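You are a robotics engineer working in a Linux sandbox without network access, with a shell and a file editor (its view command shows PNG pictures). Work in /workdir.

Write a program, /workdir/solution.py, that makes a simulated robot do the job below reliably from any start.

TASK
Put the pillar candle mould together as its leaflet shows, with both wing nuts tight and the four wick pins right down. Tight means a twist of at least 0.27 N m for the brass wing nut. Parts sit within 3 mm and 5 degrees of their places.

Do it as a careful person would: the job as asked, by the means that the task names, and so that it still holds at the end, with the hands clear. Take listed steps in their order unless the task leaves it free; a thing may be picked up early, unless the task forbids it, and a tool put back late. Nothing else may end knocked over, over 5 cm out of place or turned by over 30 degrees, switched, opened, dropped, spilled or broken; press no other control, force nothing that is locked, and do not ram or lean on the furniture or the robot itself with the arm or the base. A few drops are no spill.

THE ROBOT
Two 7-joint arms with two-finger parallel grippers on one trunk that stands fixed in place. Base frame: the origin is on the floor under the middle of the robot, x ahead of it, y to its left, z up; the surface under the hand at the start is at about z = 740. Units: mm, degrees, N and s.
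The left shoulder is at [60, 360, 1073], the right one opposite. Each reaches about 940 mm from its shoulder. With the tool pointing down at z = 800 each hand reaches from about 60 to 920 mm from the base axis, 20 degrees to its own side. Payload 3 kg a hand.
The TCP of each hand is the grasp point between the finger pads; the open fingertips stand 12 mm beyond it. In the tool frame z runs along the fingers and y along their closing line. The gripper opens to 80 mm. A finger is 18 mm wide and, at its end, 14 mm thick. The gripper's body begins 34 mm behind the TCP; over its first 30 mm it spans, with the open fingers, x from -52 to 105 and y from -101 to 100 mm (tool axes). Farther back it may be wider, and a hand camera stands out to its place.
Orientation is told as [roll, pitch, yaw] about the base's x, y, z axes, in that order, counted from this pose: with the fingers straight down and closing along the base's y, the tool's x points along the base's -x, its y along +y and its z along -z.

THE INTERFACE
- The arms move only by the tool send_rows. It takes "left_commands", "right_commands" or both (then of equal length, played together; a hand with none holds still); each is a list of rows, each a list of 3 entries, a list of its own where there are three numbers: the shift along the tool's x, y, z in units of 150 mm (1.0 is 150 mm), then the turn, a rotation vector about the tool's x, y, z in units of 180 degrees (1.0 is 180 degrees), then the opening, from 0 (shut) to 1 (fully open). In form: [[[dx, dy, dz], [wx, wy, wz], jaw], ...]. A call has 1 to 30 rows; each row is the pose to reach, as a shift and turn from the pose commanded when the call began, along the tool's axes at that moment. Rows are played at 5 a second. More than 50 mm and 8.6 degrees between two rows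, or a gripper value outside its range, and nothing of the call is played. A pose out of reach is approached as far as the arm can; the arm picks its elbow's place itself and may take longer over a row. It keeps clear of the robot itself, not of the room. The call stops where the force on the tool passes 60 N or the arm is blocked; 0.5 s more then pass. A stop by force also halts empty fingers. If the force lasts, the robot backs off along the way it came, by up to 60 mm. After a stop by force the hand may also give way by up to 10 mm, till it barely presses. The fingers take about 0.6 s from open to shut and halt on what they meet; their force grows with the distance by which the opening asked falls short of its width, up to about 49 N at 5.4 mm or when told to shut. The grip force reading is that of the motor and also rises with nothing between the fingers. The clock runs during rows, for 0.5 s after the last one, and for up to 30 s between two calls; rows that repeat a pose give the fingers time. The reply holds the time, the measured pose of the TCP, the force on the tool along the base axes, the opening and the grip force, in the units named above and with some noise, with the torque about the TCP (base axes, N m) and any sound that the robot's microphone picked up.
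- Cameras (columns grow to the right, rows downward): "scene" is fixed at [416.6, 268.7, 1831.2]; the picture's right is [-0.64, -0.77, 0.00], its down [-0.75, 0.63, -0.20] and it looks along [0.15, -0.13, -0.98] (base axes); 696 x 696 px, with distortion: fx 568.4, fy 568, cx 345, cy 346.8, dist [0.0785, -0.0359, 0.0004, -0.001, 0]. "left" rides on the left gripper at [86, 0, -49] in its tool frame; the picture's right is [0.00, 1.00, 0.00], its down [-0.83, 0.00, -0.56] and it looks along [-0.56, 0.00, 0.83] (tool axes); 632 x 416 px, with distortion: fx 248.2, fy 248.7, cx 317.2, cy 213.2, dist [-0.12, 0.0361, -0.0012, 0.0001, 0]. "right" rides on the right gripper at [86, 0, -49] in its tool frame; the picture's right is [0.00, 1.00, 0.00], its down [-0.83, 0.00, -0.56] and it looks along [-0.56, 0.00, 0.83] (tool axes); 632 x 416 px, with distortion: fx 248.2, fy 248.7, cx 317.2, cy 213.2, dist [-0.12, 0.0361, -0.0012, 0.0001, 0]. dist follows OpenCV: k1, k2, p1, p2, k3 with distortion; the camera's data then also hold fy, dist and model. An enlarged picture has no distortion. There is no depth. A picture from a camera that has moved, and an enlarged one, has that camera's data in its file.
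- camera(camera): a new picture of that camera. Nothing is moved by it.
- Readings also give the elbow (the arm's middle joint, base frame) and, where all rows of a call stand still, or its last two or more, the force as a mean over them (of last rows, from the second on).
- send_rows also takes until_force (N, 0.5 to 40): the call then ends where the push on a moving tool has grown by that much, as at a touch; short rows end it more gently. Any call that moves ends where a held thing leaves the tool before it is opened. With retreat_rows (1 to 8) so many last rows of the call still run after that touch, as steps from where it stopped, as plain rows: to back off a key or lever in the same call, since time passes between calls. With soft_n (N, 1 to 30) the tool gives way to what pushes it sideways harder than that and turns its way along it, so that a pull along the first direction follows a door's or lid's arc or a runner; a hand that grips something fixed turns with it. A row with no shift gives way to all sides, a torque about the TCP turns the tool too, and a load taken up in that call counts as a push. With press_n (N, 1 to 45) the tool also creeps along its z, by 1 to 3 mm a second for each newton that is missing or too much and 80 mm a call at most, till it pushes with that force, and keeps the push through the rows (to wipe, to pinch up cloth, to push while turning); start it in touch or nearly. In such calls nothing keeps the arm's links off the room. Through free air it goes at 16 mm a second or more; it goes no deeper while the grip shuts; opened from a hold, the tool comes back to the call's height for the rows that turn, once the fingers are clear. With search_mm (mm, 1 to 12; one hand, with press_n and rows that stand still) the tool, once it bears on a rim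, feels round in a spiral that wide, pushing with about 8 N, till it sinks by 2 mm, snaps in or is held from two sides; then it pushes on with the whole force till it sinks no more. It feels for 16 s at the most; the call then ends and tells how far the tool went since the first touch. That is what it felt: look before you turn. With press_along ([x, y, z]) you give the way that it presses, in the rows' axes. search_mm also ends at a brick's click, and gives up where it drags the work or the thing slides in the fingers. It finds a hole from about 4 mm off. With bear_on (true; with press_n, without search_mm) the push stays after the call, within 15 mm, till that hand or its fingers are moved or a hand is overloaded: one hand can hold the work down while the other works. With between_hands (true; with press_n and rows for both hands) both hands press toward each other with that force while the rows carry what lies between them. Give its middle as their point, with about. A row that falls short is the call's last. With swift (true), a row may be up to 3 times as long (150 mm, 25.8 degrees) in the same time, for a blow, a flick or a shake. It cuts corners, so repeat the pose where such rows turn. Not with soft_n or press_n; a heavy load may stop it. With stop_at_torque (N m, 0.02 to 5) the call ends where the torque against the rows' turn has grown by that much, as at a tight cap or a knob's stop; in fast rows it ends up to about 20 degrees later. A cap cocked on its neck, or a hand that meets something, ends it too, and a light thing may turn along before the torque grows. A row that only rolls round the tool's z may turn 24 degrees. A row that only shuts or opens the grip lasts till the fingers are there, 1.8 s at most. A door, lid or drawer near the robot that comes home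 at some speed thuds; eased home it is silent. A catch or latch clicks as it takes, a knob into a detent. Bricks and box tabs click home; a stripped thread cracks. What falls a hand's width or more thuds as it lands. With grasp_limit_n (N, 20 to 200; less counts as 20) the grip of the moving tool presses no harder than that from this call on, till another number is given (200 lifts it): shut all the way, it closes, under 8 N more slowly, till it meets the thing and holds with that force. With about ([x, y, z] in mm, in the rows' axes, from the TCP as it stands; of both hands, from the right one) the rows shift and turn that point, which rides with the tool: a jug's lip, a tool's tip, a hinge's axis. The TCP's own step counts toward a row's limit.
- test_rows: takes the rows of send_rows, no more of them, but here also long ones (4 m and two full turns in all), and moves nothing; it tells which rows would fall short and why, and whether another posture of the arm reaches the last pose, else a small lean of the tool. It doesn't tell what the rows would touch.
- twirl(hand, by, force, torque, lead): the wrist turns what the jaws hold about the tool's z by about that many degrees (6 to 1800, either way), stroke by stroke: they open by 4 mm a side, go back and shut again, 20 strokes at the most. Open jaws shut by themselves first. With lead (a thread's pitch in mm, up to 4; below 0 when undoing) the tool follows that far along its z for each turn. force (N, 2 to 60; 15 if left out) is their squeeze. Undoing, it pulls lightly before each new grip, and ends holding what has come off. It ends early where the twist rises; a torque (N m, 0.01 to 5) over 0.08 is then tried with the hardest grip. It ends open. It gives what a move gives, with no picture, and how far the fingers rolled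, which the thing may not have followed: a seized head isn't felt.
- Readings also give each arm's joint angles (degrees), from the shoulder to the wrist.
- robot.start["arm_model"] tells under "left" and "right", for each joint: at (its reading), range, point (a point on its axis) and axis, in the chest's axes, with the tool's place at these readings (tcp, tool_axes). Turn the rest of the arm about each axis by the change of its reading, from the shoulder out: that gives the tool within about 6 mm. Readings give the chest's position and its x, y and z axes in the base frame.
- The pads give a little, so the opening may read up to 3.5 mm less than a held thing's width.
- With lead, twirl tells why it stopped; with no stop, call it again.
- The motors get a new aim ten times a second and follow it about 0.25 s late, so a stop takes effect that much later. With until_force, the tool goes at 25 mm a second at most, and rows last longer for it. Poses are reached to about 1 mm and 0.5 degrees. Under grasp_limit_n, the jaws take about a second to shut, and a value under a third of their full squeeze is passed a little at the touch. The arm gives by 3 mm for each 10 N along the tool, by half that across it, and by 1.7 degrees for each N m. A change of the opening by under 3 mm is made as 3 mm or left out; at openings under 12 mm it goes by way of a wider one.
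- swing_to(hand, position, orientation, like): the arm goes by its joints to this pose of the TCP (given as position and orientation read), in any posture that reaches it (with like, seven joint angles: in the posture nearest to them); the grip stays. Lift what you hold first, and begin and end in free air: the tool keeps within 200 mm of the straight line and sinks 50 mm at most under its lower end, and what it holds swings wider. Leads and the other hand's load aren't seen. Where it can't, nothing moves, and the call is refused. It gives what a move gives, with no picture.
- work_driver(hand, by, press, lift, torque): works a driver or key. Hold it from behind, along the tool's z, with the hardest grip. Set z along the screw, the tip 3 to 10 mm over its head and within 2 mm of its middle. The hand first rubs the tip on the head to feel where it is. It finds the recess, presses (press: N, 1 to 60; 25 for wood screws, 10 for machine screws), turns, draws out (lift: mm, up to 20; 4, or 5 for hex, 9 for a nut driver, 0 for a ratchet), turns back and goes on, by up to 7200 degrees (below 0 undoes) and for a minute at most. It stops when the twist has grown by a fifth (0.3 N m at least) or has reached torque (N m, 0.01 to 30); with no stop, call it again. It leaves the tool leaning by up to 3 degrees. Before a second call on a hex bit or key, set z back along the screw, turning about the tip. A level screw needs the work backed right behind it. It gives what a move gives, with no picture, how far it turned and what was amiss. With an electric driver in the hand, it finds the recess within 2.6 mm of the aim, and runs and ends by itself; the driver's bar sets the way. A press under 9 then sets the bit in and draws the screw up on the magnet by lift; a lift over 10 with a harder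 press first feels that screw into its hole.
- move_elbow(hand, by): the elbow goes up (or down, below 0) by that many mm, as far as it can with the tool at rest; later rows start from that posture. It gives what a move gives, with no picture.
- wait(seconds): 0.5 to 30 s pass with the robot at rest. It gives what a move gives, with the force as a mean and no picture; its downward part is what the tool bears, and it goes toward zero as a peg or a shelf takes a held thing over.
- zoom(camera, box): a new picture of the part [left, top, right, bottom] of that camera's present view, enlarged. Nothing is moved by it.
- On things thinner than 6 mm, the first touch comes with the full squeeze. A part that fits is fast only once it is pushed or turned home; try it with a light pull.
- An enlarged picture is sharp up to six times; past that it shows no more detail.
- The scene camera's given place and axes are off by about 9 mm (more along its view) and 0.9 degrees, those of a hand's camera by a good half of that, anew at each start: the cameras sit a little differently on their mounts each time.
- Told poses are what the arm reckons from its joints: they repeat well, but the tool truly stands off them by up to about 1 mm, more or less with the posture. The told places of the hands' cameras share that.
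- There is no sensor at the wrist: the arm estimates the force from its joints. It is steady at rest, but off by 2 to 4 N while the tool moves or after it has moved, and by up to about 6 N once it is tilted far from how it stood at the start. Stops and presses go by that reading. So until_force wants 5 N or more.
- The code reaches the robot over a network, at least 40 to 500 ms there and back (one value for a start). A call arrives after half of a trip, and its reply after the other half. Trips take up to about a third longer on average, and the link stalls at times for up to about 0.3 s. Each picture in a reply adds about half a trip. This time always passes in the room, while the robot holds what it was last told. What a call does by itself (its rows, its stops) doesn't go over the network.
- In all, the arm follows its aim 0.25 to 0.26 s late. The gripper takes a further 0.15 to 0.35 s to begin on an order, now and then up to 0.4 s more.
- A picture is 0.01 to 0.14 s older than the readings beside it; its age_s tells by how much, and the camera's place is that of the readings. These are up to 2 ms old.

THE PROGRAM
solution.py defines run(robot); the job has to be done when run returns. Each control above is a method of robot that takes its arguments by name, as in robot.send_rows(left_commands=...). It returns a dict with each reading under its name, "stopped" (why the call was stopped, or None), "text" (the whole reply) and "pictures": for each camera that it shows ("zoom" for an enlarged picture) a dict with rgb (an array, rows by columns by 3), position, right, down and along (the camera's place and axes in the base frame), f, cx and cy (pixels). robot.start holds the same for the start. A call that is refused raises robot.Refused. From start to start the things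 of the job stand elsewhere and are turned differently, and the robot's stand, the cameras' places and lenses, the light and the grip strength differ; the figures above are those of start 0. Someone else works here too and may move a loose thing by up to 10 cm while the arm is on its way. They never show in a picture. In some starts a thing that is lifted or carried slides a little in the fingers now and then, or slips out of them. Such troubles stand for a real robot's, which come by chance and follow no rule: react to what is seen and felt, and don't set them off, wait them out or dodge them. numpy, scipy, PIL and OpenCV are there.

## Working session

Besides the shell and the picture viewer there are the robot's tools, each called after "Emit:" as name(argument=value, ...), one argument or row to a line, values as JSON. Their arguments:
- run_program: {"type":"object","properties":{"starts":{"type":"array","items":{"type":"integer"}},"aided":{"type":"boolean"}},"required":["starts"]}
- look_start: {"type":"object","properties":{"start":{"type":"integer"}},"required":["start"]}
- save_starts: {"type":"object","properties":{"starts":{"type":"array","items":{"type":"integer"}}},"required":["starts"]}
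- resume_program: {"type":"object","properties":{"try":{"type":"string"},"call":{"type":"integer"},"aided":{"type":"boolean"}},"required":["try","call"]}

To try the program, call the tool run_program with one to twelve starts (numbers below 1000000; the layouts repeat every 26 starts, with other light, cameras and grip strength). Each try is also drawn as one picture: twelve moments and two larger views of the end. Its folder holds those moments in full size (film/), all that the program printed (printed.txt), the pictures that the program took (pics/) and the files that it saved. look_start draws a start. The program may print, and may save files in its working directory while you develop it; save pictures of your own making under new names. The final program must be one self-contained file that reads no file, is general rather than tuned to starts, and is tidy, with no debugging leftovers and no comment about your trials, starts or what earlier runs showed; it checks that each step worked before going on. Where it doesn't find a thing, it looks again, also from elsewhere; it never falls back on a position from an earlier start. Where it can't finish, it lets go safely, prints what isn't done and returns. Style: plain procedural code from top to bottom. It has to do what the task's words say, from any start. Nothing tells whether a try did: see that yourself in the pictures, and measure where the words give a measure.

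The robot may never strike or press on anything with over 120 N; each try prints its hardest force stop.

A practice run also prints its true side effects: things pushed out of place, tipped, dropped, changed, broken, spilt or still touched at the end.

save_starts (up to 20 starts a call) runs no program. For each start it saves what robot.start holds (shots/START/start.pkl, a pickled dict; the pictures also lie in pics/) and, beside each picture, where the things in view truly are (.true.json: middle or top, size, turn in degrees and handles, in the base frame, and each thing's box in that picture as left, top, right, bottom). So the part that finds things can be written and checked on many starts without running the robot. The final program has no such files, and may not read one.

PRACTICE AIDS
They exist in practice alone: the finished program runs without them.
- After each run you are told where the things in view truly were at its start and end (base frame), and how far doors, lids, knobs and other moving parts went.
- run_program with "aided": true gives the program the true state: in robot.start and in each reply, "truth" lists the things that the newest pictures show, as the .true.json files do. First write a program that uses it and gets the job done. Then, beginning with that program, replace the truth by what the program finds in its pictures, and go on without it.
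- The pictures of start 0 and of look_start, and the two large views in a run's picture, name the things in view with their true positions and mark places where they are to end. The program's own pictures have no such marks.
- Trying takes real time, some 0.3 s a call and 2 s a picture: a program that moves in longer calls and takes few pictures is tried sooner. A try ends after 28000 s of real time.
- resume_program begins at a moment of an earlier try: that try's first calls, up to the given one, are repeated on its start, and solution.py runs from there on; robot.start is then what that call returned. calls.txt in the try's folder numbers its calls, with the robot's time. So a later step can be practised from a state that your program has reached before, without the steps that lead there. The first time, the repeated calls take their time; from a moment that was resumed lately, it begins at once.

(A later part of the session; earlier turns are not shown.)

```bash
cd /workdir/dev; sed -n 301,840p ../solution.py
```

```text
    inner = cover(view, [carry(pose, solid) for solid in shape.solids], -2)
    inner |= cover(view, [carry(pose, mark) for mark, _ in marks], 1)
    points, normals, shades = [np.zeros((0, 3))], [np.zeros((0, 2))], [np.zeros(0)]
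    for piece, shade in [(solid, None) for solid in shape.solids] + marks:
        corners = project(view, carry(pose, piece)).clip(-5000, 5000)
        order = cv2.convexHull(np.float32(corners), returnPoints=False).ravel()
        order = np.r_[order, order[0]]
        way = np.r_[0, np.cumsum(length(np.diff(corners[order], axis=0)))]
        stops = np.linspace(0, way[-1], int(np.clip(way[-1] / 6, 14, 140)), endpoint=False) + 1
        here, ahead = (np.column_stack([np.interp(stops + d, way, c) for c in piece[order].T]) for d in (0, 0.5))
        pixels = project(view, carry(pose, here))
        along = project(view, carry(pose, ahead)) - pixels
        keep = (pixels > 4).all(1) & (pixels < vec(*hidden.shape[::-1]) - 5).all(1) & (length(along) > 1e-6)
        u, v = np.int32(pixels[keep].round()).T
        keep[keep] = ~(hidden[v, u] | (inner[v, u] & (shade is None)))
        points.append(here[keep])
        normals.append(along[keep, ::-1] * (1, -1) / length(along[keep])[:, None])
        shades.append(np.full(keep.sum(), shade or 0))
    return np.vstack(points), np.vstack(normals), np.concatenate(shades)


def sample(image, pixels):
    pixels = np.float32(pixels)
    return cv2.remap(image, pixels[..., 0], pixels[..., 1], cv2.INTER_LINEAR, borderMode=cv2.BORDER_REPLICATE)


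def contrast(image, pixels, normals, shades):
    """The strength of an edge across these normals, relative to the brightness there."""
    outside, inside = sample(image, pixels + 0.7 * normals), sample(image, pixels - 0.7 * normals)
    step = inside - outside
    return length(step) / (length(inside + outside) / 2 + 60) * np.where(step[..., 2] * shades >= 0, 1, 0.4)


def best_shift(view, pixels, normals, shades, reach):
    """The shift of an outline, within reach, that lays it best on the picture's edges, and how well it does."""
    step = max(reach / 16, 1.0)
    image = cv2.GaussianBlur(view.soft, (0, 0), 0.6 * step)
    shifts = np.mgrid[-16:17, -16:17].reshape(2, -1).T * step
    shifts = shifts[length(shifts) <= reach]
    votes = np.sqrt(contrast(image, pixels + shifts[:, None], normals * step, shades)).mean(1)
    votes *= 1 - 0.08 * (length(shifts) / reach) ** 2
    return shifts[votes.argmax()], votes.max()


def scale_at(view, points):
    """Pixels to the millimetre."""
    return view.lens["f"] / abs((points.mean(0) - view.eye[0]).dot(view.eye[1][:, 2]))


def support(views, shape, pose, blockers, reach):
    """How well the pictures' edges bear out a shape within reach of a pose."""
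    votes = 0
    for view in views:
        edge, normals, shades = outline(view, shape, pose, blockers)
        if len(edge) >= 10:
            edge = carry(pose, edge)
            votes += best_shift(view, project(view, edge), normals, shades, reach * scale_at(view, edge))[1]
    return votes


def nearest_edges(view, pixels, normals, shades, reach):
    """Where the picture has an edge across each outline point, and whether it has one."""
    steps = np.arange(-reach - 0.5, reach + 0.6, 0.5)
    line = pixels[:, None] + steps[:, None] * normals[:, None]
    along = (normals[:, ::-1] * (1, -1))[:, None]
    strength = sum(contrast(view.soft, line + k * along, normals[:, None], shades[:, None]) for k in (-1.5, 0, 1.5)) / 3
    before, middle, after = strength[:, :-2], strength[:, 1:-1], strength[:, 2:]
    peaks = middle * (middle >= before) * (middle > after) * np.exp(-0.7 * (steps[1:-1] / reach) ** 2)
    best = np.arange(len(pixels)), peaks.argmax(1)
    bend = np.minimum(before[best] - 2 * middle[best] + after[best], -1e-9)
    offset = steps[1:-1][best[1]] + np.clip(0.25 * (before[best] - after[best]) / bend, -0.5, 0.5)
    edges = pixels + offset[:, None] * normals
    lengthwise = contrast(view.soft, edges[:, None], along, 0)[:, 0]
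    return edges, (peaks[best] > 0.016) & (lengthwise < 0.6 * middle[best])


def misfit(match, pose, eye=None):
    view, points, normals, edges = match
    return ((project(view, carry(pose, points), eye) - edges) * normals).sum(1)


def soften(errors, scale):
    return np.sign(errors) * scale * np.sqrt(np.log1p((errors / scale) ** 2))


def fit(views, shape, guess, spread, reach=0.0, blockers=(), axes=np.eye(3)):
    """Fits a shape's pose to the edges in some pictures.

    spread says how far the guess may be off along and about the axes, reach how far to search first.
    Returns the pose, the share of the outline that lies on edges, and the matched edges.
    """
    def posed(change):
        change = change * spread
        return guess[0] + axes @ change[:3], Rotation.from_rotvec(axes @ change[3:], degrees=True).as_matrix() @ guess[1]

    change, spread = np.zeros(6), np.array(spread, float)
    for window in [0] * bool(reach) + [9, 6, 4, 2.5, 2.5]:
        matches, total = [], 0
        for view in views:
            points, normals, shades = outline(view, shape, posed(change), blockers)
            if len(points) < 10:
                continue
            pixels, total = project(view, carry(posed(change), points)), total + len(points)
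            if window:
                edges, found = nearest_edges(view, pixels, normals, shades, window)
            else:
                shift, _ = best_shift(view, pixels, normals, shades, reach * scale_at(view, carry(guess, points)))
                edges, found = pixels + shift, slice(None)
            matches.append((view, points[found], normals[found], edges[found]))
        if total < 10:
            return guess, 0.0, []

        def errors(trial):
            misfits = np.concatenate([misfit(match, posed(trial)) for match in matches])
            return np.r_[soften(misfits, max(window / 4, 0.7) if window else 20) * np.sqrt(100 / total), trial]
        change = least_squares(errors, change, method="lm", x_scale="jac", max_nfev=120).x
    pose = posed(change)
    return pose, sum((abs(misfit(match, pose)) < 1.5).sum() for match in matches) / total, matches


# ---------------------------------------------------------------- searching the table

CELL = 2.0
GRID = np.stack(np.meshgrid(np.arange(248, 1060, CELL), np.arange(-400, 760, CELL), indexing="ij"), -1)


def from_above(view, height):
    """The picture laid out on a level plane above the table, as log colours, and where it is seen."""
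    points = np.dstack([GRID, np.full(GRID.shape[:2], S.table + height)])
    pixels = project(view, points.reshape(-1, 3)).reshape(GRID.shape)
    inside = (pixels > 1).all(2) & (pixels < vec(*view.hidden.shape[::-1]) - 2).all(2)
    inside &= (points - view.eye[0]) @ view.eye[1][:, 2] > 40
    steep = length(GRID - view.eye[0][:2]) < 1.25 * (view.eye[0][2] - S.table - height)
    return np.log(sample(view.soft, pixels) + 12), inside & steep & (sample(np.float32(view.hidden), pixels) == 0)


def hues(view, tone):
    """How much redder, bluer and brighter than the table top these log colours are."""
    r, g, b = np.moveaxis(tone - S.wood[view.hand], -1, 0)
    return r - g, b - (r + g) / 2, (r + g + b) / 3


def ramp(values, low, high):
    return np.float32(np.clip((values - low) / (high - low), 0, 1))


def colour_match(kind, red, blue, bright):
    """How well these hues suit a kind of thing: red rubber, blue plastic, brass, a pin's black knob, or else grey."""
    if kind == "plug":
        return ramp(red, 0.35, 0.6) * ramp(-bright, 0.1, 0.4)
    if kind == "guide":
        return ramp(blue - red, 0.6, 1.0)
    if kind == "nut":
        return ramp(-blue - 0.5 * red.clip(0), 0.12, 0.35) * ramp(-red, -0.45, -0.3)
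    if kind == "pin":
        return ramp(-bright, 0.7, 1.1) * ramp(-abs(blue - red - 0.38), -0.45, -0.25)
    return ramp(blue - red, 0.12, 0.28) * ramp(bright, -0.7, -0.4)


def learn_wood(view):
    tone, seen = from_above(view, 0)
    S.wood[view.hand] = np.median(tone[seen & (GRID[..., 0] < 750) & (abs(GRID[..., 1] - 150) < 300)], axis=0)


def mosaic(views, height, cue):
    """The mean of a colour cue over the pictures that show each place, and where any does."""
    total, count = 0, 0
    for view in views:
        tone, seen = from_above(view, height)
        total, count = total + seen * cue(*hues(view, tone)), count + seen
    return total / np.maximum(count, 1), count > 0


def on_bench(right=70, left=10):
    """The mask of the places between the tape and the table's left edge, with these margins beyond them."""
    across = (GRID - S.bench[0][:2]) @ S.bench[1][:2, 1]
    return (across > -right) & (across < S.bench_width + left)


def best_match(maps, patterns, yaws, allowed):
    """Where some weighted areas, one set for each map, cover the most, as (score, xy, yaw)."""
    maps = [cv2.resize(np.float32(cue), None, fx=0.5, fy=0.5, interpolation=cv2.INTER_AREA) for cue in maps]
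    found = []
    for yaw in yaws:
        u, v = (np.mgrid[-58:59, -58:59].transpose(1, 2, 0) * 2 * CELL @ turn("z", yaw)[:2, :2]).transpose(2, 0, 1)
        kernels = [sum(weight * area / max(area.sum(), 1) for area, weight in areas) for areas in patterns(u, v)]
        score = allowed[::2, ::2] * sum(cv2.filter2D(cue, -1, np.float32(kernel)) for cue, kernel in zip(maps, kernels))
        i, j = np.unravel_index(score.argmax(), score.shape)
        found.append((float(score[i, j]), GRID[2 * i, 2 * j] + CELL / 2, yaw))
    return max(found, key=lambda match: match[0])


def find_bar(views, kind, top):
    """The best place for the stand, the plate or the leaflet's foot with its top that high, as (score, pose)."""
    half, thick = {"stand": ((148, 37), STAND_TOP), "plate": ((142, 26), PLATE_THICK), "leaflet": ((210, 6), top)}[kind]
    grey, seen = mosaic(views, top, lambda *hue: colour_match(kind, *hue))

    def patterns(u, v):
        u, beyond, v = abs(u), (v > 0) & (kind == "leaflet"), abs(v)
        body = (u < half[0]) & (v < half[1])
        holes = (np.hypot(abs(u[..., None] - SEATS).min(2), v) < 13) & (kind == "plate")
        ends, sides = (u < half[0] + 16) & (v < half[1]) & ~body, (u < half[0]) & (v < half[1] + 14) & ~body
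        return [[(body & ~holes, 1.0), (ends, -0.3), (sides & ~beyond, -0.7), (holes, -0.5)]]
    yaws, allowed = range(-180, 0, 2), on_bench()
    if kind == "leaflet":  # it faces the robot from behind the stand
        yaws = heading(S.bench[1][:, 0]) + np.arange(-100, -79, 2)
        allowed = on_bench(-280, -280) & (GRID[..., 0] > S.stand[0][0] + 60)
    score, xy, yaw = best_match([np.where(seen, grey, 0.4)], patterns, yaws, allowed)
    return score, upright([*xy, S.table + top - thick], yaw)


def find_bench(views):
    """The work place: a pose on the tape with x along it, and the width from there to the table's edge."""
    tape, seen = mosaic(views, 0, lambda red, blue, bright: ramp(blue - red, 0.4, 0.7))
    wood, _ = mosaic(views, 0, lambda red, blue, bright: ramp(-abs(blue - red), -0.25, -0.15))

    def profile(cue, yaw):
        bins = np.int32((GRID[seen] - (650, 0)) @ turn("z", yaw)[:2, 1] / 4 + 200.5).clip(0, 449)
        return np.bincount(bins, cue[seen], 450) / np.maximum(np.bincount(bins, minlength=450), 200)

    def stripes(yaw):
        across = np.convolve(profile(tape, yaw), np.ones(3) / 3, "same")
        return (across - np.maximum(np.roll(across, 5), np.roll(across, -5)))[:260]
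    yaw = max(np.arange(-25, 25.1, 0.5), key=lambda angle: stripes(angle).max())
    middle = stripes(yaw).argmax()
    bare = profile(wood, yaw)[middle:]
    width = 4 * (np.convolve(bare, np.r_[-np.ones(10), np.ones(10)], "same")[125:].argmax() + 125)
    return upright(vec(650, 0, S.table) + turn("z", yaw)[:, 1] * 4 * (middle - 200), yaw), width


def rods(stand):
    return [carry(stand, drum(4, STAND_TOP, ROD_TOP - 9, x)) for x in RODS]


def solve_mount(hand, matches, stand, stand_spread):
    """Finds how a camera truly sits on its hand, from the stand's edges in several pictures."""
    def errors(x):
        pose = chain(stand, upright(x[6:9], x[9]))
        misfits = [soften(misfit(m, pose, nudged(m[0].told, x[:6])), 0.8) * np.sqrt(30 / len(m[1])) for m in matches]
        return np.r_[np.concatenate(misfits), x[:6] / vec(5, 5, 8, 0.6, 0.6, 0.6) / 2, x[6:] / stand_spread / 2]
    x = least_squares(errors, np.zeros(10), x_scale="jac").x
    S.mount_error[hand] = x[:6]
    return chain(stand, upright(x[6:9], x[9]))


def average(image, inner, outer, sector=None):
    """The mean of a map over a ring round each cell, or over one eighth of that ring."""
    reach = int(outer / CELL) + 1
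    x, y = np.mgrid[-reach:reach + 1, -reach:reach + 1] * CELL
    kernel = (np.hypot(x, y) >= inner) & (np.hypot(x, y) < outer)
    if sector is not None:
        kernel &= abs(wrap(heading((x, y)) - 45 * sector)) < 30
    return cv2.filter2D(np.float32(image), -1, np.float32(kernel / kernel.sum()))


def likeness(view, kind):
    """A map of how much each place looks like a part of this kind as it is laid out, and where it can tell."""
    tone, seen = from_above(view, SEEN_AT[kind])
    red, blue, bright = hues(view, tone)
    cue = colour_match(kind, red, blue, bright)
    if kind == "plug":
        score = average(cue, 0, 20) - average(cue, 31, 37)
    elif kind == "guide":
        score = np.sort([average(cue, 11, 18, k) for k in range(8)], axis=0)[1] - average(cue, 25, 31)
    elif kind == "tube":
        cue = bright + 0.7 * (blue - red)
        rims = [average(cue, 19, 22.5, k) - average(cue, 11, 16, k) for k in range(8)]
        score = ramp(np.min(rims, axis=0), 0.1, 0.8) * ramp(-average(bright, 0, 14), 0.3, 0.7)
        score *= ramp(-average(red, 0, 14), -0.3, -0.15)
    elif kind == "nut":
        score = 2.2 * (average(cue, 0, 17) - 1.5 * average(cue, 26, 34))
    else:
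        score = average(cue, 0, 6) - average(cue, 13, 18)
    return score.clip(0, 1), average(seen, 0, 14 if kind == "pin" else 26) > 0.99


def likeness_map(views, kind):
    scores, seen = np.swapaxes([likeness(view, kind) for view in views], 0, 1)
    return (scores * seen).sum(0) / np.maximum(seen.sum(0), 1.5) * on_bench(110)


def spot(views, kind):
    """The places that look like a part of this kind in these pictures, as (score, xy), best first."""
    score, found = likeness_map(views, kind), []
    while score.max() > 0.15 and len(found) < 12:
        best = np.unravel_index(score.argmax(), score.shape)
        apart = length(GRID - GRID[best])
        weights = (score - 0.7 * score[best]).clip(0) * (apart < 14)
        found.append((float(score[best]), np.tensordot(weights, GRID, 2) / weights.sum()))
        score[apart < 30] = 0
    return found


def find_holder(views):
    """The best place for the pin holder, an orange block under a row of knobs, as (score, pose)."""
    knobs = cv2.dilate(likeness_map(views, "pin"), np.ones((9, 9)))
    orange, seen = mosaic(views, HOLDER_TOP, lambda red, blue, bright: ramp(red - blue, 0.08, 0.22) * ramp(bright, -0.9, -0.7))

    def patterns(u, v):
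        body, holes = (abs(u) < 85) & (abs(v) < 22), np.hypot(abs(u[..., None] - HOLES).min(2), v) < 5
        return [(body, 1.0), ((abs(u) < 105) & (abs(v) < 42) & ~body, -1.0)], [(holes, 0.7)]
    score, xy, yaw = best_match([orange, knobs], patterns, range(-180, 0, 2), on_bench())
    return score, upright([*xy, S.table], yaw)


def pins_in_holder(views):
    """For each hole of the holder, how well a pin's knob is seen over it and where, as (score, xy)."""
    knobs = spot(views, "pin")
    holes = [carry(S.holder, (x, 0, 0))[:2] for x in HOLES]
    return [next((knob for knob in knobs if length(knob[1] - hole) < 14), (0.0, hole)) for hole in holes]


# ---------------------------------------------------------------- keeping clear of things

def shell(xs, ys, zs):
    """Points all over the faces of a box."""
    ticks = [np.linspace(low, high, int(abs(high - low) / 12) + 2) for low, high in (xs, ys, zs)]
    points = block(*ticks)
    return points[sum(np.isin(points[:, k], ticks[k][[0, -1]]) for k in range(3)) > 0]


HAND = np.vstack([shell((-22, 22), (-101, 101), (-34, -90)), shell((-52, -22), (-18, 18), (-44, -82)),
                  shell((-29, 29), (-72, 72), (-76, -108)), shell((-20, 20), (45, 88), (-105, -135)),
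                  shell((78, 110), (-14, 14), (-47, -82)),
                  *(shell((x, x + 12), (-12, 12), (-102 + x / 4, -110 + x / 4)) for x in (30, 45, 60)),
                  *(ring(45, z)[::3] for z in range(-100, -240, -14))])
FOREARM = np.array([(x, y, z - 0.7 * max(abs(y + 22) - 78, 0))  # its underside, from the wrist: back, left and down
                    for x, z in [*ring(68, 0)[14:32:2, :2], *((x, 68 - x / 4) for x in range(20, 200, 13))]
                    for y in range(-130, 86, 12)])


def wrist_place(hand, position, axes):
    """Where the arm's wrist joint lies when the tool stands like this."""
    top = position - 207 * axes[:, 2]
    outward = top - SHOULDER[hand]
    outward -= outward.dot(axes[:, 2]) * axes[:, 2]
    return top - 88 * outward / length(outward)


def stretch(hand, position, attitude):
    return length(wrist_place(hand, position, frame(attitude)) - SHOULDER[hand])


def in_reach(hand, position, attitude):
    """Whether the arm takes this pose with its elbow up and its wrist joints clear of their ends."""
    axes = frame(attitude)
    arm = wrist_place(hand, position, axes) - SHOULDER[hand]
    span, twist = length(arm), SIDE[hand] * (attitude[0] - bearing(hand, position))
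    if not (270 < span < FULL_STRETCH and -192 < twist < (45 if attitude[1] < -20 else 105)):
        return False
    forearm = 12 + np.degrees(np.arccos((47600 + span ** 2) / (786 * span)) - np.arcsin(arm[2] / span))
    outward, sideways = np.degrees(np.arcsin(axes[:, 2] @ turn("z", heading(arm))[:, :2]))
    return outward < 10 or 90 - forearm - outward > abs(sideways) / 2 - 22


def yaws(hand, position, step=10):
    """The yaws that the wrist can take at this place."""
    return bearing(hand, position) + SIDE[hand] * np.arange(-195, 106, step)


def hull_points(hand, position, attitude, opening, load=None):
    """Points on the outside of the hand, the lower arm and the load."""
    axes = frame(attitude)
    wrist = wrist_place(hand, position, axes)
    inward = (SHOULDER[hand] - wrist) / length(SHOULDER[hand] - wrist)
    leftward = np.cross(axes[:, 2], inward) / length(np.cross(axes[:, 2], inward))
    arm = wrist + FOREARM @ np.array([inward, leftward, np.cross(inward, leftward)])
    carried = [carry(load.held, solid[::3]) for solid in solids_of(load.kind)] if load else []
    return np.vstack([carry((position, axes), np.vstack([HAND, *fingers(opening)[1:], *carried])), arm])


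def solids_of(kind):
    return SHAPES[kind].solids or [shell((-142, 142), (-26, 26), (0, PLATE_THICK))]


def slab(pose, half, top, middle=(0, 0), slope=0.0, radius=0.0):
    """An obstacle that is solid all the way down, with its top this high above the pose."""
    x, y, _ = carry(pose, [*middle, 0])
    yaw = np.radians(heading(pose[1][:, 0]))
    return [x, y, np.cos(yaw), np.sin(yaw), *half, radius, pose[0][2] + top, slope]


def column(points):
    middle = (points[:, :2].min(0) + points[:, :2].max(0)) / 2
    radius = max(length(points[:, :2] - middle).max(), 9)  # a thinner one would pass between the points of the hull
    return slab(upright([*middle, 0]), (0, 0), points[:, 2].max(), radius=radius)


def obstacles(but=None):
    found = S.scenery + [slab(S.stand, (148, 37), STAND_TOP), slab(S.holder, (90, 27), HOLDER_TOP)]
    found += [slab(S.plate_rest, (81, 10), -7)] + [slab(S.plate_rest, (7.5, 38), 0, (x, 0)) for x in (-81, 81)]
    found += [column(carry(S.stand, ring(4, ROD_TOP, x))) for x in RODS]
    for part in S.parts:
        if part is not but and part.held is None:
            if part.kind == "plate":
                found.append(slab(part.pose, (142, 26), PLATE_THICK))
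            else:
                found += [column(carry(part.pose, solid)) for solid in solids_of(part.kind)]
    return np.array(found)


def gaps(points, around):
    """How far these points stay from each obstacle nearby."""
    near = length(around[:, :2] - points[0, :2]) < 420 + around[:, 4:6].max(1)
    x, y, cos, sin, half_u, half_v, radius, top, slope = np.float32(around[near]).T[:, :, None]
    px, py, pz = np.float32(points).T
    u, v = (px - x) * cos + (py - y) * sin, (py - y) * cos - (px - x) * sin
    a, b = abs(u) - half_u, abs(v) - half_v
    beside = np.hypot(a.clip(0), b.clip(0)) + np.maximum(a, b).clip(None, 0) - radius
    above = (pz - top - slope * v.clip(-half_v, half_v)) / np.hypot(1, slope)
    return np.maximum(beside, above).min(1)


def swept(points, shift):
    return np.vstack([points + share * shift for share in np.linspace(0, 1, int(2 + length(shift) / 20))])


def balked(position, attitude):
    """Whether the hand has been stopped before on its way down to nearly this pose."""
    return any(length((position - place)[:2]) < 12 and position[2] < place[2] + 12 and length(attitude - turned) < 15
               for place, turned in S.balked)


def cheapest(options, opening, but=None, sweep=None):
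    """The best of some options (hand, position, attitude, cost), counting crowding; None if all hit something."""
    around, best = obstacles(but), None
    options = [(*way, cost + abs(way[2][0] - S.att[way[0]][0]) / 180 + S.dice.uniform(0, 5 * S.setbacks))
               for *way, cost in options]
    for hand, position, attitude, cost in sorted(options, key=lambda option: option[3]):
        if best and cost >= best.cost:
            break
        ends = [position] if sweep is None else [position, position + sweep]
        if all(in_reach(hand, end, attitude) for end in ends) and not balked(position, attitude):
            points = hull_points(hand, position, attitude, opening)
            gap = gaps(points, around)
            if sweep is not None and gap.min() > 0.5:
                gap = gaps(swept(points, sweep), around)
            cost += ((16 - gap).clip(0) ** 2).sum() / 16 + max(stretch(hand, position, attitude) - FULL_STRETCH + 12, 0)
            if gap.min() > 0.5 and points[:, 2].min() > S.table + 0.5 and not (best and cost >= best.cost):
                best = SimpleNamespace(hand=hand, position=position, attitude=vec(*attitude), cost=cost)
    return best


def load_of(hand):
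    return next((part for part in S.parts if part.held is not None and part.hand == hand), None)


def within_reach(hand, place, attitudes):
    """The place, drawn towards the shoulder until the arm reaches it in all these attitudes."""
    while max(stretch(hand, place, attitude) for attitude in attitudes) > FULL_STRETCH:
        place = place - 5 * turn("z", bearing(hand, place))[:, 0]
    return place


def level_way(hand, start, goal, attitude):
    """Way points between two places. The hand turns nearer to the shoulder if need be, and upright if it turns far."""
    begin = S.att[hand]
    turns = [begin, attitude]
    if max(length(begin[1:]), length(attitude[1:])) > 20 and abs(attitude[0] - begin[0]) > 20:
        turns[1:1] = begin * (1, 0, 0), attitude * (1, 0, 0)
    passed = np.vstack([np.linspace(first, second, 9) for first, second in zip(turns, turns[1:])])
    places = np.repeat([within_reach(hand, place, passed) for place in (start, goal)], len(turns) // 2, axis=0)
    return [(within_reach(hand, start, [begin]), begin), *zip(places, turns), (within_reach(hand, goal, [attitude]), attitude)]


def route(hand, position, attitude):
    """Way points up, across and down to a pose, high enough for the hand and its load to pass over all."""
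    start, around, height = S.at[hand], obstacles(), 0
    floor = vec(-np.inf, -np.inf, min(max(start[2], position[2]), S.table + 200))
    while height < floor[2]:
        level, height = level_way(hand, np.maximum(start, floor), np.maximum(position, floor), attitude), floor[2]
        steps = [(a + share * (b - a), p + share * (q - p)) for (a, p), (b, q) in zip(level, level[1:])
                 for share in np.linspace(0, 1, int(2 + length(b - a) / 15 + length(q - p) / 8))]
        for place, turned in steps:
            while gaps(hull_points(hand, np.maximum(place, floor), turned, S.jaw[hand], load_of(hand)), around).min() < 18:
                floor += 10 * UP
    return level + [(position, attitude)]


def raise_elbow(hand):
    """Brings the elbow back up if it has wandered to one side."""
    sideways = (reading(hand, "elbow") - SHOULDER[hand]) @ turn("z", bearing(hand, S.at[hand]))[:, 1]
    if abs(sideways) > 140 and abs(S.att[hand][1]) < 12:
        S.reply = S.robot.move_elbow(hand=hand, by=150)
        resync(hand)


def unwind(hand):
    """Takes an arm that is wound up or overstretched into free air, and swings it back to its usual posture."""
    for place, turned in route(hand, vec(540, 380 * SIDE[hand], 1080), np.zeros(3)):
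        move(hand, place, turned)
    S.reply = S.robot.swing_to(hand=hand, position=place.tolist(), orientation=[0, 0, 0], like=[0, 0, 0, 118, 0, 62, 0])
    resync(hand)


def go_round(hand, position, attitude):
    """Goes to a pose by a way that is clear of the things. It feels its way down into a low or narrow place."""
    shoulder, elbow = reading(hand, "joint angles")[2:4]
    if (abs(shoulder) > 80 or elbow < 24) and not load_of(hand):
        unwind(hand)
    way = route(hand, vec(*position), vec(*attitude))
    if way[0][0][2] > S.at[hand][2] + 1:
        go(hand, *way[0], step=25)
    if not load_of(hand):
        raise_elbow(hand)
    points = hull_points(hand, *way[-1], S.jaw[hand], load_of(hand))
    narrow = gaps(points, obstacles()).min() < 8 or points[:, 2].min() < S.table + TUBE_HEIGHT
    for (last, before), (place, turned) in zip(way, way[1:]):
        if length(place - last) + length(turned - before) > 0.01:
            stopped = move(hand, place, turned, **({"until_force": 15} if narrow and place is way[-1][0] else {}))
            if stopped:
                S.balked += [] if load_of(hand) else way[-1:]
                raise Trouble("the arm stopped on its way: " + stopped)


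def park(hand):
    if length(S.at[hand] - PARK[hand]) > 20:
        go_round(hand, PARK[hand], (0, 0, 0))


def travel(hand, position, attitude):
    """Goes to a pose by a clear way, with the other arm parked."""
    park(OTHER[hand])
    go_round(hand, position, attitude)


def vantages(hand, target):
    """Two poses from which a hand's camera sees a place from different sides."""
    around, options = obstacles(), []
    for distance in (170, 240, 320, 420):
        for attitude in ((yaw, tilt, 0) for yaw in yaws(hand, target, 30) for tilt in (0, 15)):
            position = aim(hand, target, distance, attitude)
            eye = carry((position, frame(attitude)), S.mount[hand][0])
            screened = (gaps(np.linspace(target, eye, 30)[6:], around) < 8).any()
            options.append((hand, position, attitude, distance / 20 + 20 * screened))
    first = cheapest(options, 80)
    if not first:
        return []
    apart = [min(length((frame(option[2]) - frame(first.attitude)) @ S.mount[hand][1][:, 2]), 0.75) for option in options]
    return first, cheapest([(*way, cost - 25 * angle) for (*way, cost), angle in zip(options, apart)], 80)
```

```bash
cd /workdir/dev; sed -n 841,1290p ../solution.py
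```

```text
# ---------------------------------------------------------------- getting to know the table

LOOKOUTS = (((560, 150, 1100), (0, 15, 0)), ((540, 380, 1080), (0, 15, 0)), ((750, 380, 1080), (0, 10, 0)),
            ((700, 30, 1080), (-20, 10, 0)), ((540, -40, 1080), (-10, 15, 0)))
SHIFTS = ((0, 0, 0), (-70, 60, -20), (-30, -40, -50))  # of the lookouts, for further looks


def go(hand, position=None, attitude=None, **options):
    stopped = move(hand, position, attitude, **options)
    if stopped:
        raise Trouble("the arm stopped on its way: " + stopped)


def look_round(shift=(0, 0, 0)):
    """Pictures of the whole work place from high above."""
    views = []
    for position, attitude in LOOKOUTS:
        go("left", vec(*position) + shift, attitude)
        views.append(look("left"))
    return views


def silhouettes(but=None):
    """The solids of the parts, as they may hide something in a picture."""
    return [carry(part.pose, solid) for part in S.parts if part is not but for solid in solids_of(part.kind)]


def stand_edges(views, spread, reach):
    """The stand's edges in those of the pictures that show it well."""
    fits = [fit([view], SHAPES["stand"], S.stand, spread, reach, rods(S.stand) + silhouettes()) for view in views]
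    return [match for _, quality, matches in fits if quality > 0.6 for match in matches]


def calibrate_left(views):
    """Finds the stand, the table's height and how the left camera sits on its hand."""
    matches = stand_edges(views, (10, 10, 10, 0.7, 0.7, 3), 25)
    S.stand = solve_mount("left", matches, S.stand, vec(30, 30, 30, 5))
    for yaw in (-180, -90, 0, 80):
        go("left", vec(*S.stand[0][:2], S.at["left"][2]), (yaw, 0, 0))
        go("left", S.stand[0] + 175 * UP)
        matches += stand_edges([look("left"), look("left", S.stand[0] + STAND_TOP * UP, 70)], (3, 3, 3, 0.5, 0.5, 1), 6)
    S.stand = solve_mount("left", matches, S.stand, vec(30, 30, 30, 5))
    set_jaws("left", 0)
    go("left", carry(S.stand, (RODS[0], 0, 175)), (0, 0, 0))
    go("left", carry(S.stand, (RODS[0], 0, ROD_TOP + TIP + 20)))
    if not move("left", S.at["left"] - 50 * UP, step=2.5, until_force=7):
        raise Trouble("the stand's rod is not where it was seen")
    S.table = S.at["left"][2] - TIP - ROD_TOP
    go("left", S.at["left"] + 50 * UP)
    S.stand = solve_mount("left", matches, (vec(*S.stand[0][:2], S.table), S.stand[1]), vec(5, 5, 0.01, 2))
    S.jaw["left"] = 80
    for yaw in heading(S.stand[1][:, 0]) + vec(-90, 90):
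        go("left", S.stand[0] + 160 * UP, (yaw, 0, 0))
        go("left", S.stand[0] + 50 * UP)
        matches += stand_edges([look("left"), look("left", S.stand[0] + STAND_TOP * UP, 45)], (1, 1, 1, 0.2, 0.2, 0.5), 3)
        go("left", S.stand[0] + 160 * UP)
    S.stand = solve_mount("left", matches, S.stand, vec(5, 5, 0.01, 2))
    S.calibrated.add("left")
    for view in views:
        view.eye = nudged(view.told, S.mount_error["left"])


def calibrate_right():
    target, views = carry(S.stand, (SEATS[-1], 0, 40)), []
    for vantage in vantages("right", target):
        travel("right", vantage.position, vantage.attitude)
        views += [look("right"), look("right", target, 80)]
    matches = stand_edges(views, (10, 10, 10, 0.7, 0.7, 1), 20)
    learn_wood(views[0])
    if matches:
        solve_mount("right", matches, S.stand, np.full(4, 0.01))
        S.calibrated.add("right")


def new_part(kind, pose):
    """held is the pose in the tool's frame, seat the place in the mould, sure whether the pose can be trusted."""
    S.parts.append(SimpleNamespace(kind=kind, pose=pose, held=None, hand=None, seat=None, done=False, sure=kind != "nut"))


def loose(kind):
    return [part for part in S.parts if part.kind == kind and part.seat is None]


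def map_scenery(leaflet):
    """Notes as obstacles the leaflet, the neighbours' leaflets and things on both sides of it, and the wall."""
    def area(near, far, right, left, top):
        return slab(S.bench, ((far - near) / 2, (left - right) / 2), top, (foot + (near + far) / 2, (left + right) / 2))
    foot, edge = carry(inverse(S.bench), leaflet[0])[0], S.bench_width
    facing = S.bench[0], S.bench[1] @ turn("z", -90)
    S.scenery = [slab(leaflet, (215, 74), 139, (0, 71), slope=1.77),
                 *(slab(facing, (250, 72), 135, (x, foot + 70), slope=1.83) for x in (380, -edge - 320)),
                 area(-165, 0, -230, -44, 28), area(-310, -185, -230, -63, 80), area(-340, 100, -600, -230, 125),
                 area(-330, -160, edge + 50, edge + 500, 28), area(-160, 100, edge + 50, edge + 500, 60),
                 area(195, 300, -600, edge + 500, 150)]


def find_things(views):
    """Notes all the parts and the things round them. Returns False if the pictures do not show all."""
    S.bench, S.bench_width = find_bench(views)
    leaflet, quality, _ = fit(views, SHAPES["leaflet"], find_bar(views, "leaflet", 5)[1], (10, 10, 0.1, 0.1, 0.1, 2), 25)
    holder_score, S.holder = find_holder(views)
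    plate_score, S.plate_rest = find_bar(views, "plate", PLATE_ON_REST)
    found = [("plate", S.plate_rest)] + [("pin", upright([*xy, S.table + PIN_IN_HOLDER])) for _, xy in pins_in_holder(views)]
    for kind in ("plug", "tube", "nut", "guide"):
        found += [(kind, upright([*xy, S.table])) for score, xy in spot(views, kind)[:len(PLACES[kind])] if score > 0.3]
    if min(quality, holder_score, plate_score) < 0.45 or len(found) < sum(map(len, PLACES.values())):
        return False
    for kind, pose in found:
        new_part(kind, pose)
    map_scenery(leaflet)
    S.laid_out, S.first_tones = found, [np.log(view.soft + 12) for view in views[:len(LOOKOUTS)]]
    return True


def survey():
    go("right", PARK["right"], (0, 0, 0))
    views = []
    for shift in SHIFTS:
        views += look_round(shift)
        if "left" not in S.calibrated:
            learn_wood(views[0])
            S.bench, S.bench_width = find_bench(views)
            score, S.stand = find_bar(views, "stand", STAND_TOP)
            if score < 0.4:
                continue
            calibrate_left(views)
        if find_things(views):
            return calibrate_right()
    raise Trouble("not all parts of the mould are to be seen")


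# ---------------------------------------------------------------- picking up and putting down

def extent(part):
    return carry(part.pose, np.vstack(solids_of(part.kind)))


def middle_of(part):
    """The middle of a part, or of a pin's knob."""
    return carry(part.pose, solids_of("pin")[0]).mean(0) if part.kind == "pin" else extent(part).mean(0)


def in_front(view, piece, part):
    points = extent(part)
    return piece[:, 2].max() > points[:, 2].max() - 8 and length(piece - view.eye[0]).min() < length(points - view.eye[0]).min()


def in_holder(pose):
    return lean(pose) < 6 and (abs(carry(inverse(S.holder), pose[0])) < (90, 27, 20)).all()


def in_tube(pose):
    """Whether a pin with this pose stands in one of the mould's tubes, so that the guide hides its lower end."""
    x, y, z = carry(inverse(S.stand), pose[0])
    return S.tight and lean(pose) < 10 and abs(x) < 100 and abs(y) < 19 and HOME["pin"] - 4 < z < HOME["guide"]


def supposed(kind, pose):
    return SimpleNamespace(kind=kind, pose=pose, held=None, seat=None)


def visible_shape(part):
    """A part's shape, less what is sunk in the mould or the holder, and squashed if it is rubber in a grip."""
    shape, scale, floor = SHAPES[part.kind], 1, vec(-np.inf, -np.inf, 0)
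    if part.kind == "plug" and part.held is not None:
        scale = (1, (reading(part.hand, "opening") + 1.5) / WIDTH["plug"], 1)
    free_pin = part.kind == "pin" and part.held is None
    if part.kind in ("plug", "guide", "pin") and part.seat is not None or free_pin and in_tube(part.pose):
        floor[2] = S.table + HOME[part.kind] + ENTRY[part.kind] - part.pose[0][2]
    elif free_pin and in_holder(part.pose):
        floor[2] = HOLDER_TOP - PIN_IN_HOLDER
        shape = shape_of(shape.solids + [ring(3.6, 0)])
    return shape_of([np.maximum(solid * scale, floor) for solid in shape.solids],
                    [mark * scale for mark in shape.marks], shape.shades)


def sight(part, views, spread, reach, axes=np.eye(3), needed=0.5):
    """Fits a part's pose to some pictures. Returns whether the part is there."""
    pieces = rods(S.stand) + silhouettes(part)
    blockers = [piece for piece in pieces if any(in_front(view, piece, part) for view in views)]
    pose, quality, _ = fit(views, visible_shape(part), part.pose, spread, reach, blockers, axes)
    if quality > needed:
        part.pose = pose
    return quality > needed


def postures(kind):
    """The ways that a part may stand, lie or lean, as rotations."""
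    step = 9 if kind == "pin" else 22.5
    slants = np.arange(step, {"pin": 118, "tube": 91}.get(kind, 179), step)
    axes = [(yaw, slant) for slant in slants for yaw in np.arange(0, 360, step / np.sin(np.radians(slant)))]
    if kind == "plate":
        return turn("ZYZ", [(yaw, 0, 0) for yaw in range(-178, 1, 2)])
    if kind == "nut":
        ways = [(yaw, slant, 0) for slant in (0, 180) for yaw in range(0, 180, 15)]
        ways += [(yaw, 90, roll) for yaw in range(0, 360, 15) for roll in (71, 90, 109)]
        return turn("ZYZ", ways + [(*axis, roll) for axis in axes[::2] for roll in (0, 45, 90, 135)])
    return turn("ZYZ", [(*axis, 0) for axis in [(0, 0)] + axes + [(0, 180)] * (kind in ("plug", "guide"))])


def colouring(part, view):
    """Where a picture shows a part's colour that no other part of its kind accounts for."""
    others = [carry(other.pose, solid) for other in S.parts for solid in solids_of(other.kind)
              if other.kind == part.kind and other is not part and other.sure]
    return colour_match(part.kind, *hues(view, np.log(view.soft + 12))) * ~(view.hidden | cover(view, others, 3))


def patches(kind, views, colours, points):
    """How plainly the two best pictures show a patch of a part's colour and size at each of these points."""
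    scores = []
    for view, colour in zip(views, colours):
        radius = PATCH[kind] * view.lens["f"] / np.percentile(length(points - view.eye[0]), 20)
        patch = cv2.GaussianBlur(colour, (0, 0), 0.6 * radius) - cv2.GaussianBlur(colour, (0, 0), 1.5 * radius)
        u, v = np.int32(project(view, points).round().clip(-1, patch.shape[::-1])).T
        scores.append(np.pad(patch, (0, 1))[v, u])
    return np.sort(scores, axis=0)[-2:].sum(0)


def best_offset(views, shape, pose, offsets):
    """The one of some offsets of a pose that the pictures' edges bear out best."""
    votes = np.zeros(len(offsets))
    for view in views:
        edge, normals, shades = (values[::3] for values in outline(view, shape, pose, ()))
        if len(edge) >= 10:
            step = 1.4 * scale_at(view, carry(pose, edge))
            pixels = project(view, np.vstack(carry(pose, edge) + offsets[:, None])).reshape(len(offsets), -1, 2)
            votes += np.sqrt(contrast(cv2.GaussianBlur(view.soft, (0, 0), 0.6 * step), pixels, normals * step, shades)).mean(1)
    return offsets[votes.argmax()]


def posed_at(kind, middle, axes):
    """The pose with a part's middle at a place, or over it if the table is in the way."""
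    trial = supposed(kind, (np.zeros(3), axes))
    x, y, z = middle - middle_of(trial)
    return vec(x, y, max(z, S.table - extent(trial)[:, 2].min())), axes


def guesses(kind, views, colours, place):
    """Sets of poses near a place for a part that is looked for, the likeliest set first."""
    if kind in ("plate", "tube"):  # bare metal has no colour of its own
        poses = [posed_at(kind, place, axes) for axes in postures(kind)]
        yield poses
        atop = carry(S.stand, block(range(-90, 91, 3), range(-9, 10, 3), [HOME["plate"] + WIDTH["tube"] / 2]))
        atop = atop[length(atop - place) < 80]
        if kind == "tube" and len(atop):
            lying = [posed_at(kind, atop[0], axes) for axes in turn("ZY", [(yaw, 90) for yaw in range(0, 180, 10)])]
            yield [(pose[0] + best_offset(views, SHAPES[kind], pose, atop - atop[0]), pose[1]) for pose in lying]
        offsets = block(range(-54, 55, 3), range(-54, 55, 3), range(-16, 33, 8))
        yield [(pose[0] + best_offset(views, SHAPES[kind], pose, offsets), pose[1]) for pose in poses]
        return
    knobs = carry(S.stand, block(np.add.outer(SEATS, range(-12, 13, 2)).ravel(), range(-12, 13, 2), range(121, 150, 3)))
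    if kind == "pin" and S.tight and length(knobs - place).min() < 60:  # it may stand in a guide
        yield [posed_at(kind, knob, np.eye(3)) for knob in knobs[np.argsort(-patches(kind, views, colours, knobs))[:60]]]
    points = block(place[0] + np.arange(-90, 91, 3), place[1] + np.arange(-90, 91, 3), S.table + np.arange(5, 150, 3))
    for _ in range(3):
        patch = points[(patches(kind, views, colours, points) * (1 - length(points - place) / 300)).argmax()]
        yield [posed_at(kind, patch, axes) for axes in postures(kind)]
        blobs = [cv2.connectedComponents(np.uint8(colour > 0.2))[1] for colour in colours]
        colours = [colour * ~np.isin(blob, blob[cover(view, [patch + ring(PATCH[kind], 0)], 0)])
                   for view, colour, blob in zip(views, colours, blobs)]


def recognise(part, views, place):
    """The pose of a part near a place that explains the pictures best, as (quality, pose)."""
    kind, blockers, reach = part.kind, rods(S.stand), 6 if part.kind == "pin" else 12
    colours, found = [colouring(part, view) for view in views], []
    for poses in guesses(kind, views, colours, place):
        trials = [supposed(kind, pose) for pose in poses]
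        for trial in sorted(trials, key=lambda one: -support(views, visible_shape(one), one.pose, blockers, reach))[:10]:
            screens = [piece for piece in silhouettes(part) if any(in_front(view, piece, trial) for view in views)]
            pose, quality, _ = fit(views, visible_shape(trial), trial.pose, (8, 8, 8, 12, 12, 12), reach, blockers + screens)
            solids = [carry(pose, solid) for solid in solids_of(kind)]
            if kind not in ("tube", "plate"):
                inside = [colour[cover(view, solids[:1], 0)] for view, colour in zip(views, colours)]
                quality *= ramp(min(pixels.sum() / max(len(pixels), 1) for pixels in inside), 0.05, 0.25)
            quality *= not taken(part, middle_of(supposed(kind, pose)))
            found.append((quality - max(S.table - 1.5 - np.vstack(solids)[:, 2].min(), 0) / 20, pose))
        if max(quality for quality, _ in found) > 0.72:
            break
    return max(found, key=lambda entry: entry[0])


def taken(part, place):
    """Whether another part of the same kind is known to be at a place, and not just under it."""
    offsets = [place - middle_of(other) for other in S.parts if other.kind == part.kind and other is not part and other.sure]
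    return any(length(offset[:2]) < PATCH[part.kind] and offset[2] < PATCH[part.kind] / 2 for offset in offsets)


def stood_on_table(pose):
    return upright([*pose[0][:2], S.table], heading(pose[1][:, 0]))


def examine(part, place):
    """Looks closely at a place from two sides. Returns whether the part is near it, in whatever posture."""
    for _ in range(2):
        views = []
        for vantage in vantages("left", place) or vantages("right", place):
            S.jaw[vantage.hand] = 80
            travel(vantage.hand, vantage.position, vantage.attitude)
            views.append(look(vantage.hand, place, {"plate": 160, "pin": 120}.get(part.kind, 85)))
        quality, pose = recognise(part, views, place) if views else (0, part.pose)
        aimed, place = place, middle_of(supposed(part.kind, pose))
        if quality > 0.8 or quality < 0.5 or length(place - aimed) < 25:
            break
    if quality < (0.8 if part.kind == "plate" else 0.6):  # the stand looks much like the plate
        return False
    if part.kind == "pin" and in_tube(pose):  # the knob alone does not tell its lean
        pose = posed_at("pin", place, np.eye(3))
    part.pose = stood_on_table(pose) if lean(pose) < 5 and pose[0][2] < S.table + 4 and part.kind != "pin" else pose
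    return True


def confirm(part):
    """Looks how a part has come to lie where it was put."""
    if not examine(part, vec(*middle_of(part)[:2], S.table + PATCH[part.kind])):
        raise Trouble("the " + part.kind + " did not stay where it was put")
    part.sure = True


def gripped(part, hand):
    """Whether the opening suits the part. Rubber squashes, and a pin may be held by its shaft."""
    return -{"plug": 28.0, "pin": 12.2}.get(part.kind, 4.5) < reading(hand, "opening") - WIDTH[part.kind] < 4


def sight_held_pin(pin, view):
    """Fits a held pin to a picture, but for its swing between the pads, which its outline hardly tells."""
    shape = shape_of([carry(pin.held, solid) for solid in SHAPES["pin"].solids])
    for slack, needed in ((1, 0.6), (3, 0.45)):
        pose, quality, _ = fit([view], shape, view.tool, (0.2, 0.6, 1.5 * slack, 0.6 * slack, 0.3, 0.1), 6 * slack, (), pin.pose[1])
        if quality > needed:
            pin.pose = chain(pose, pin.held)
            pin.held = chain(inverse(view.tool), pin.pose)
            return True
    return False


def tip_contrasts(view, holds):
    """For ways that a pin may lie in the fingers: how a picture changes across its tip, and across both flanks behind it."""
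    tips, shafts = (project(view, carry(view.tool, np.array([carry(held, z * UP) for held in holds]))) for z in (0, 10))
    along = (shafts - tips) / length(shafts - tips)[:, None] * scale_at(view, carry(view.tool, holds[0][0][None]))

    def tone(ups, sides=(-0.7, 0, 0.7)):
        pixels = [tips + up * along + side * along[:, ::-1] * (1, -1) for up in ups for side in sides]
        return np.log(25 + sample(view.soft, pixels).mean(0))
    flanks = [length(tone((1.5, 2.5), [1.1 * side]) - tone((1.5, 2.5), [2.7 * side])) for side in (-1, 1)]
    return length(tone((0.5, 1.2)) - tone((-0.5, -1.2))), np.min(flanks, 0)


def find_tip(pin, view):
    """Measures the swing of a held pin by its tip, as seen against three different backgrounds."""
    hand, start, views = pin.hand, S.at[pin.hand], [view]
    for side, up in ((20, 10), (-9, 22)):
        move(hand, start + side * view.tool[1][:, 1] + up * UP)
        pin.pose = chain(tool_pose(hand), pin.held)
        views.append(look(hand, extent(pin), 20))
    angles = np.arange(-12, 12, 0.15)
    holds = [chain((np.zeros(3), turn("y", angle)), pin.held) for angle in angles]
    ends, flanks = np.exp(np.log(0.03 + np.array([tip_contrasts(one, holds) for one in views])).mean(0))
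    scores = np.sqrt(ends * [flanks[max(k - 16, 0):k + 1].min() for k in range(len(angles))]) * (1 - abs(angles) / 20)
    if scores.max() > 0.17:
        pin.held = holds[scores.argmax()]


def check_load(part):
    """Measures how a part lies in the fingers. Returns the picture, or None if the part is not made out."""
    part.pose = chain(tool_pose(part.hand), part.held)
    if not gripped(part, part.hand):
        raise Trouble("the " + part.kind + " has left the fingers")
    view = look(part.hand, extent(part), 20 if part.kind == "pin" else 12)
    if part.kind == "pin":
        return view if sight_held_pin(part, view) else None
    spread = vec(2, 0.4, 2, 0.4, 3, 3 if part.kind == "nut" else 0.6)
    for slack, needed in ((1, 0.65), (3, 0.65 if part.kind == "plate" else 0.4)):
        if sight(part, [view], spread * slack, 6 * slack, view.tool[1], needed):
            shift, axes = chain(inverse(view.tool), part.pose)
            ray = shift - S.mount[part.hand][0]
            part.held = shift + LOOKS_NEARER.get(part.kind, 0) * ray / length(ray), axes
            return view
    return None


def lowest_tip(attitude):
    """From the TCP to about where the tips of the shut fingers are lowest."""
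    corners = block((-9, 9), (-14, 14), (TIP,)) @ frame(attitude).T
    return np.average(corners, 0, np.exp(-corners[:, 2] / 2))


def floor_under(part):
    return S.table if part.kind == "plate" else max(extent(part)[:, 2].min(), S.table)


def grip_point(part, attitude, lower=0):
    """Where the TCP holds a part: on its axis, but high enough for the finger tips to clear what it lies on."""
    point, upward = carry(part.pose, (0, 0, GRIP_HEIGHT[part.kind] - lower)), frame(attitude)[2]
    if part.kind == "nut" and lean(part.pose) > 45:  # one wing tip may lie on the table
        point -= lowest_tip(attitude) * (1, 1, 0)
    return vec(*point[:2], max(point[2], floor_under(part) + 0.8 + abs(upward) @ (9, 0, TIP)))


def grip_yaw(part):
    return heading(part.pose[1][:, 0]) + 90 if part.kind in KEYED else heading(part.pose[1][:, 2])


def tilt_cost(part, yaw, tilt):
    """How ill a tilt suits a grip. A lying part is best taken so that tilting the tool can stand it up."""
    slant, axes = lean(part.pose), part.pose[1]
    towards = np.cos(np.radians(yaw - heading(axes[:, 2])))
    if slant <= ASKEW:
        return abs(tilt - towards * slant) / 10 + 4 * (tilt != 0) + slant * (1 - abs(towards)) / 2
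    if slant >= 180 - ASKEW:
        return min(abs(tilt - 52), abs(tilt + 30))
    if part.kind == "nut" and abs(tilt) > 25 and abs(axes[2, 0]) > 0.14:  # the pads' corners would miss the lower wing
        return np.inf
    least_lean = slant - towards * tilt - (55 if towards < 0 else 45 if part.kind in ("tube", "pin") else 30)
    if least_lean > FALLS_UPRIGHT[part.kind]:
        return abs(tilt) / 10 + 25
    return abs(tilt) / 10 + max(least_lean, 0) / 4 + 10 * (part.kind == "nut" and abs(tilt) > 20)


def makeshift_grips(pin, hand):
    """The ways to grip a lying pin across its shaft, or by the two ends of its knob with a finger over the shaft."""
    for yaw, skew, tilt in block(grip_yaw(pin) + np.arange(-360, 361, 180), (0, -12, 12, -24, 24), range(-50, 51, 10)):
        cost = 40 + abs(tilt) / 10 + abs(skew) + 60 * (hand == "right")
        across, lengthwise = (yaw + skew, tilt, 0), (yaw + skew + 90, tilt, 0)
        for lower in (0, 35, 60, 85, 105):
            yield hand, grip_point(pin, across, lower), across, cost
        for aside in (0, -5, 5):
            yield hand, middle_of(pin) - frame(lengthwise) @ (aside, 0, TIP + 2.4), lengthwise, cost + 15 + abs(aside)


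def grips(part, hand):
    """The ways to grip a part."""
    slant, choices = lean(part.pose), yaws(hand, part.pose[0])
    tilts = [*range(-50, 41, 10), *((43,) if part.kind == "pin" else (50, 52))]
    if part.kind in KEYED or ASKEW < slant < 180 - ASKEW:
        choices, tilts = grip_yaw(part) + np.arange(-360, 361, 180), range(-50, 56, 5)
    for yaw in choices:
        for tilt in tilts:
            position, cost = grip_point(part, (yaw, tilt, 0)), tilt_cost(part, yaw, tilt) + 60 * (hand == "right")
            if cost < np.inf:
                yield hand, position, (yaw, tilt, 0), cost
            if slant <= ASKEW and abs(tilt) >= 20 and part.kind in ("plug", "tube", "guide"):  # the very tips reach farther
                yield hand, position + 7 * np.sign(tilt) * turn("z", yaw)[:, 0], (yaw, tilt, 0), cost + 15
    if part.kind == "pin" and slant > 45:
        yield from makeshift_grips(part, hand)


def best_grip(part):
```

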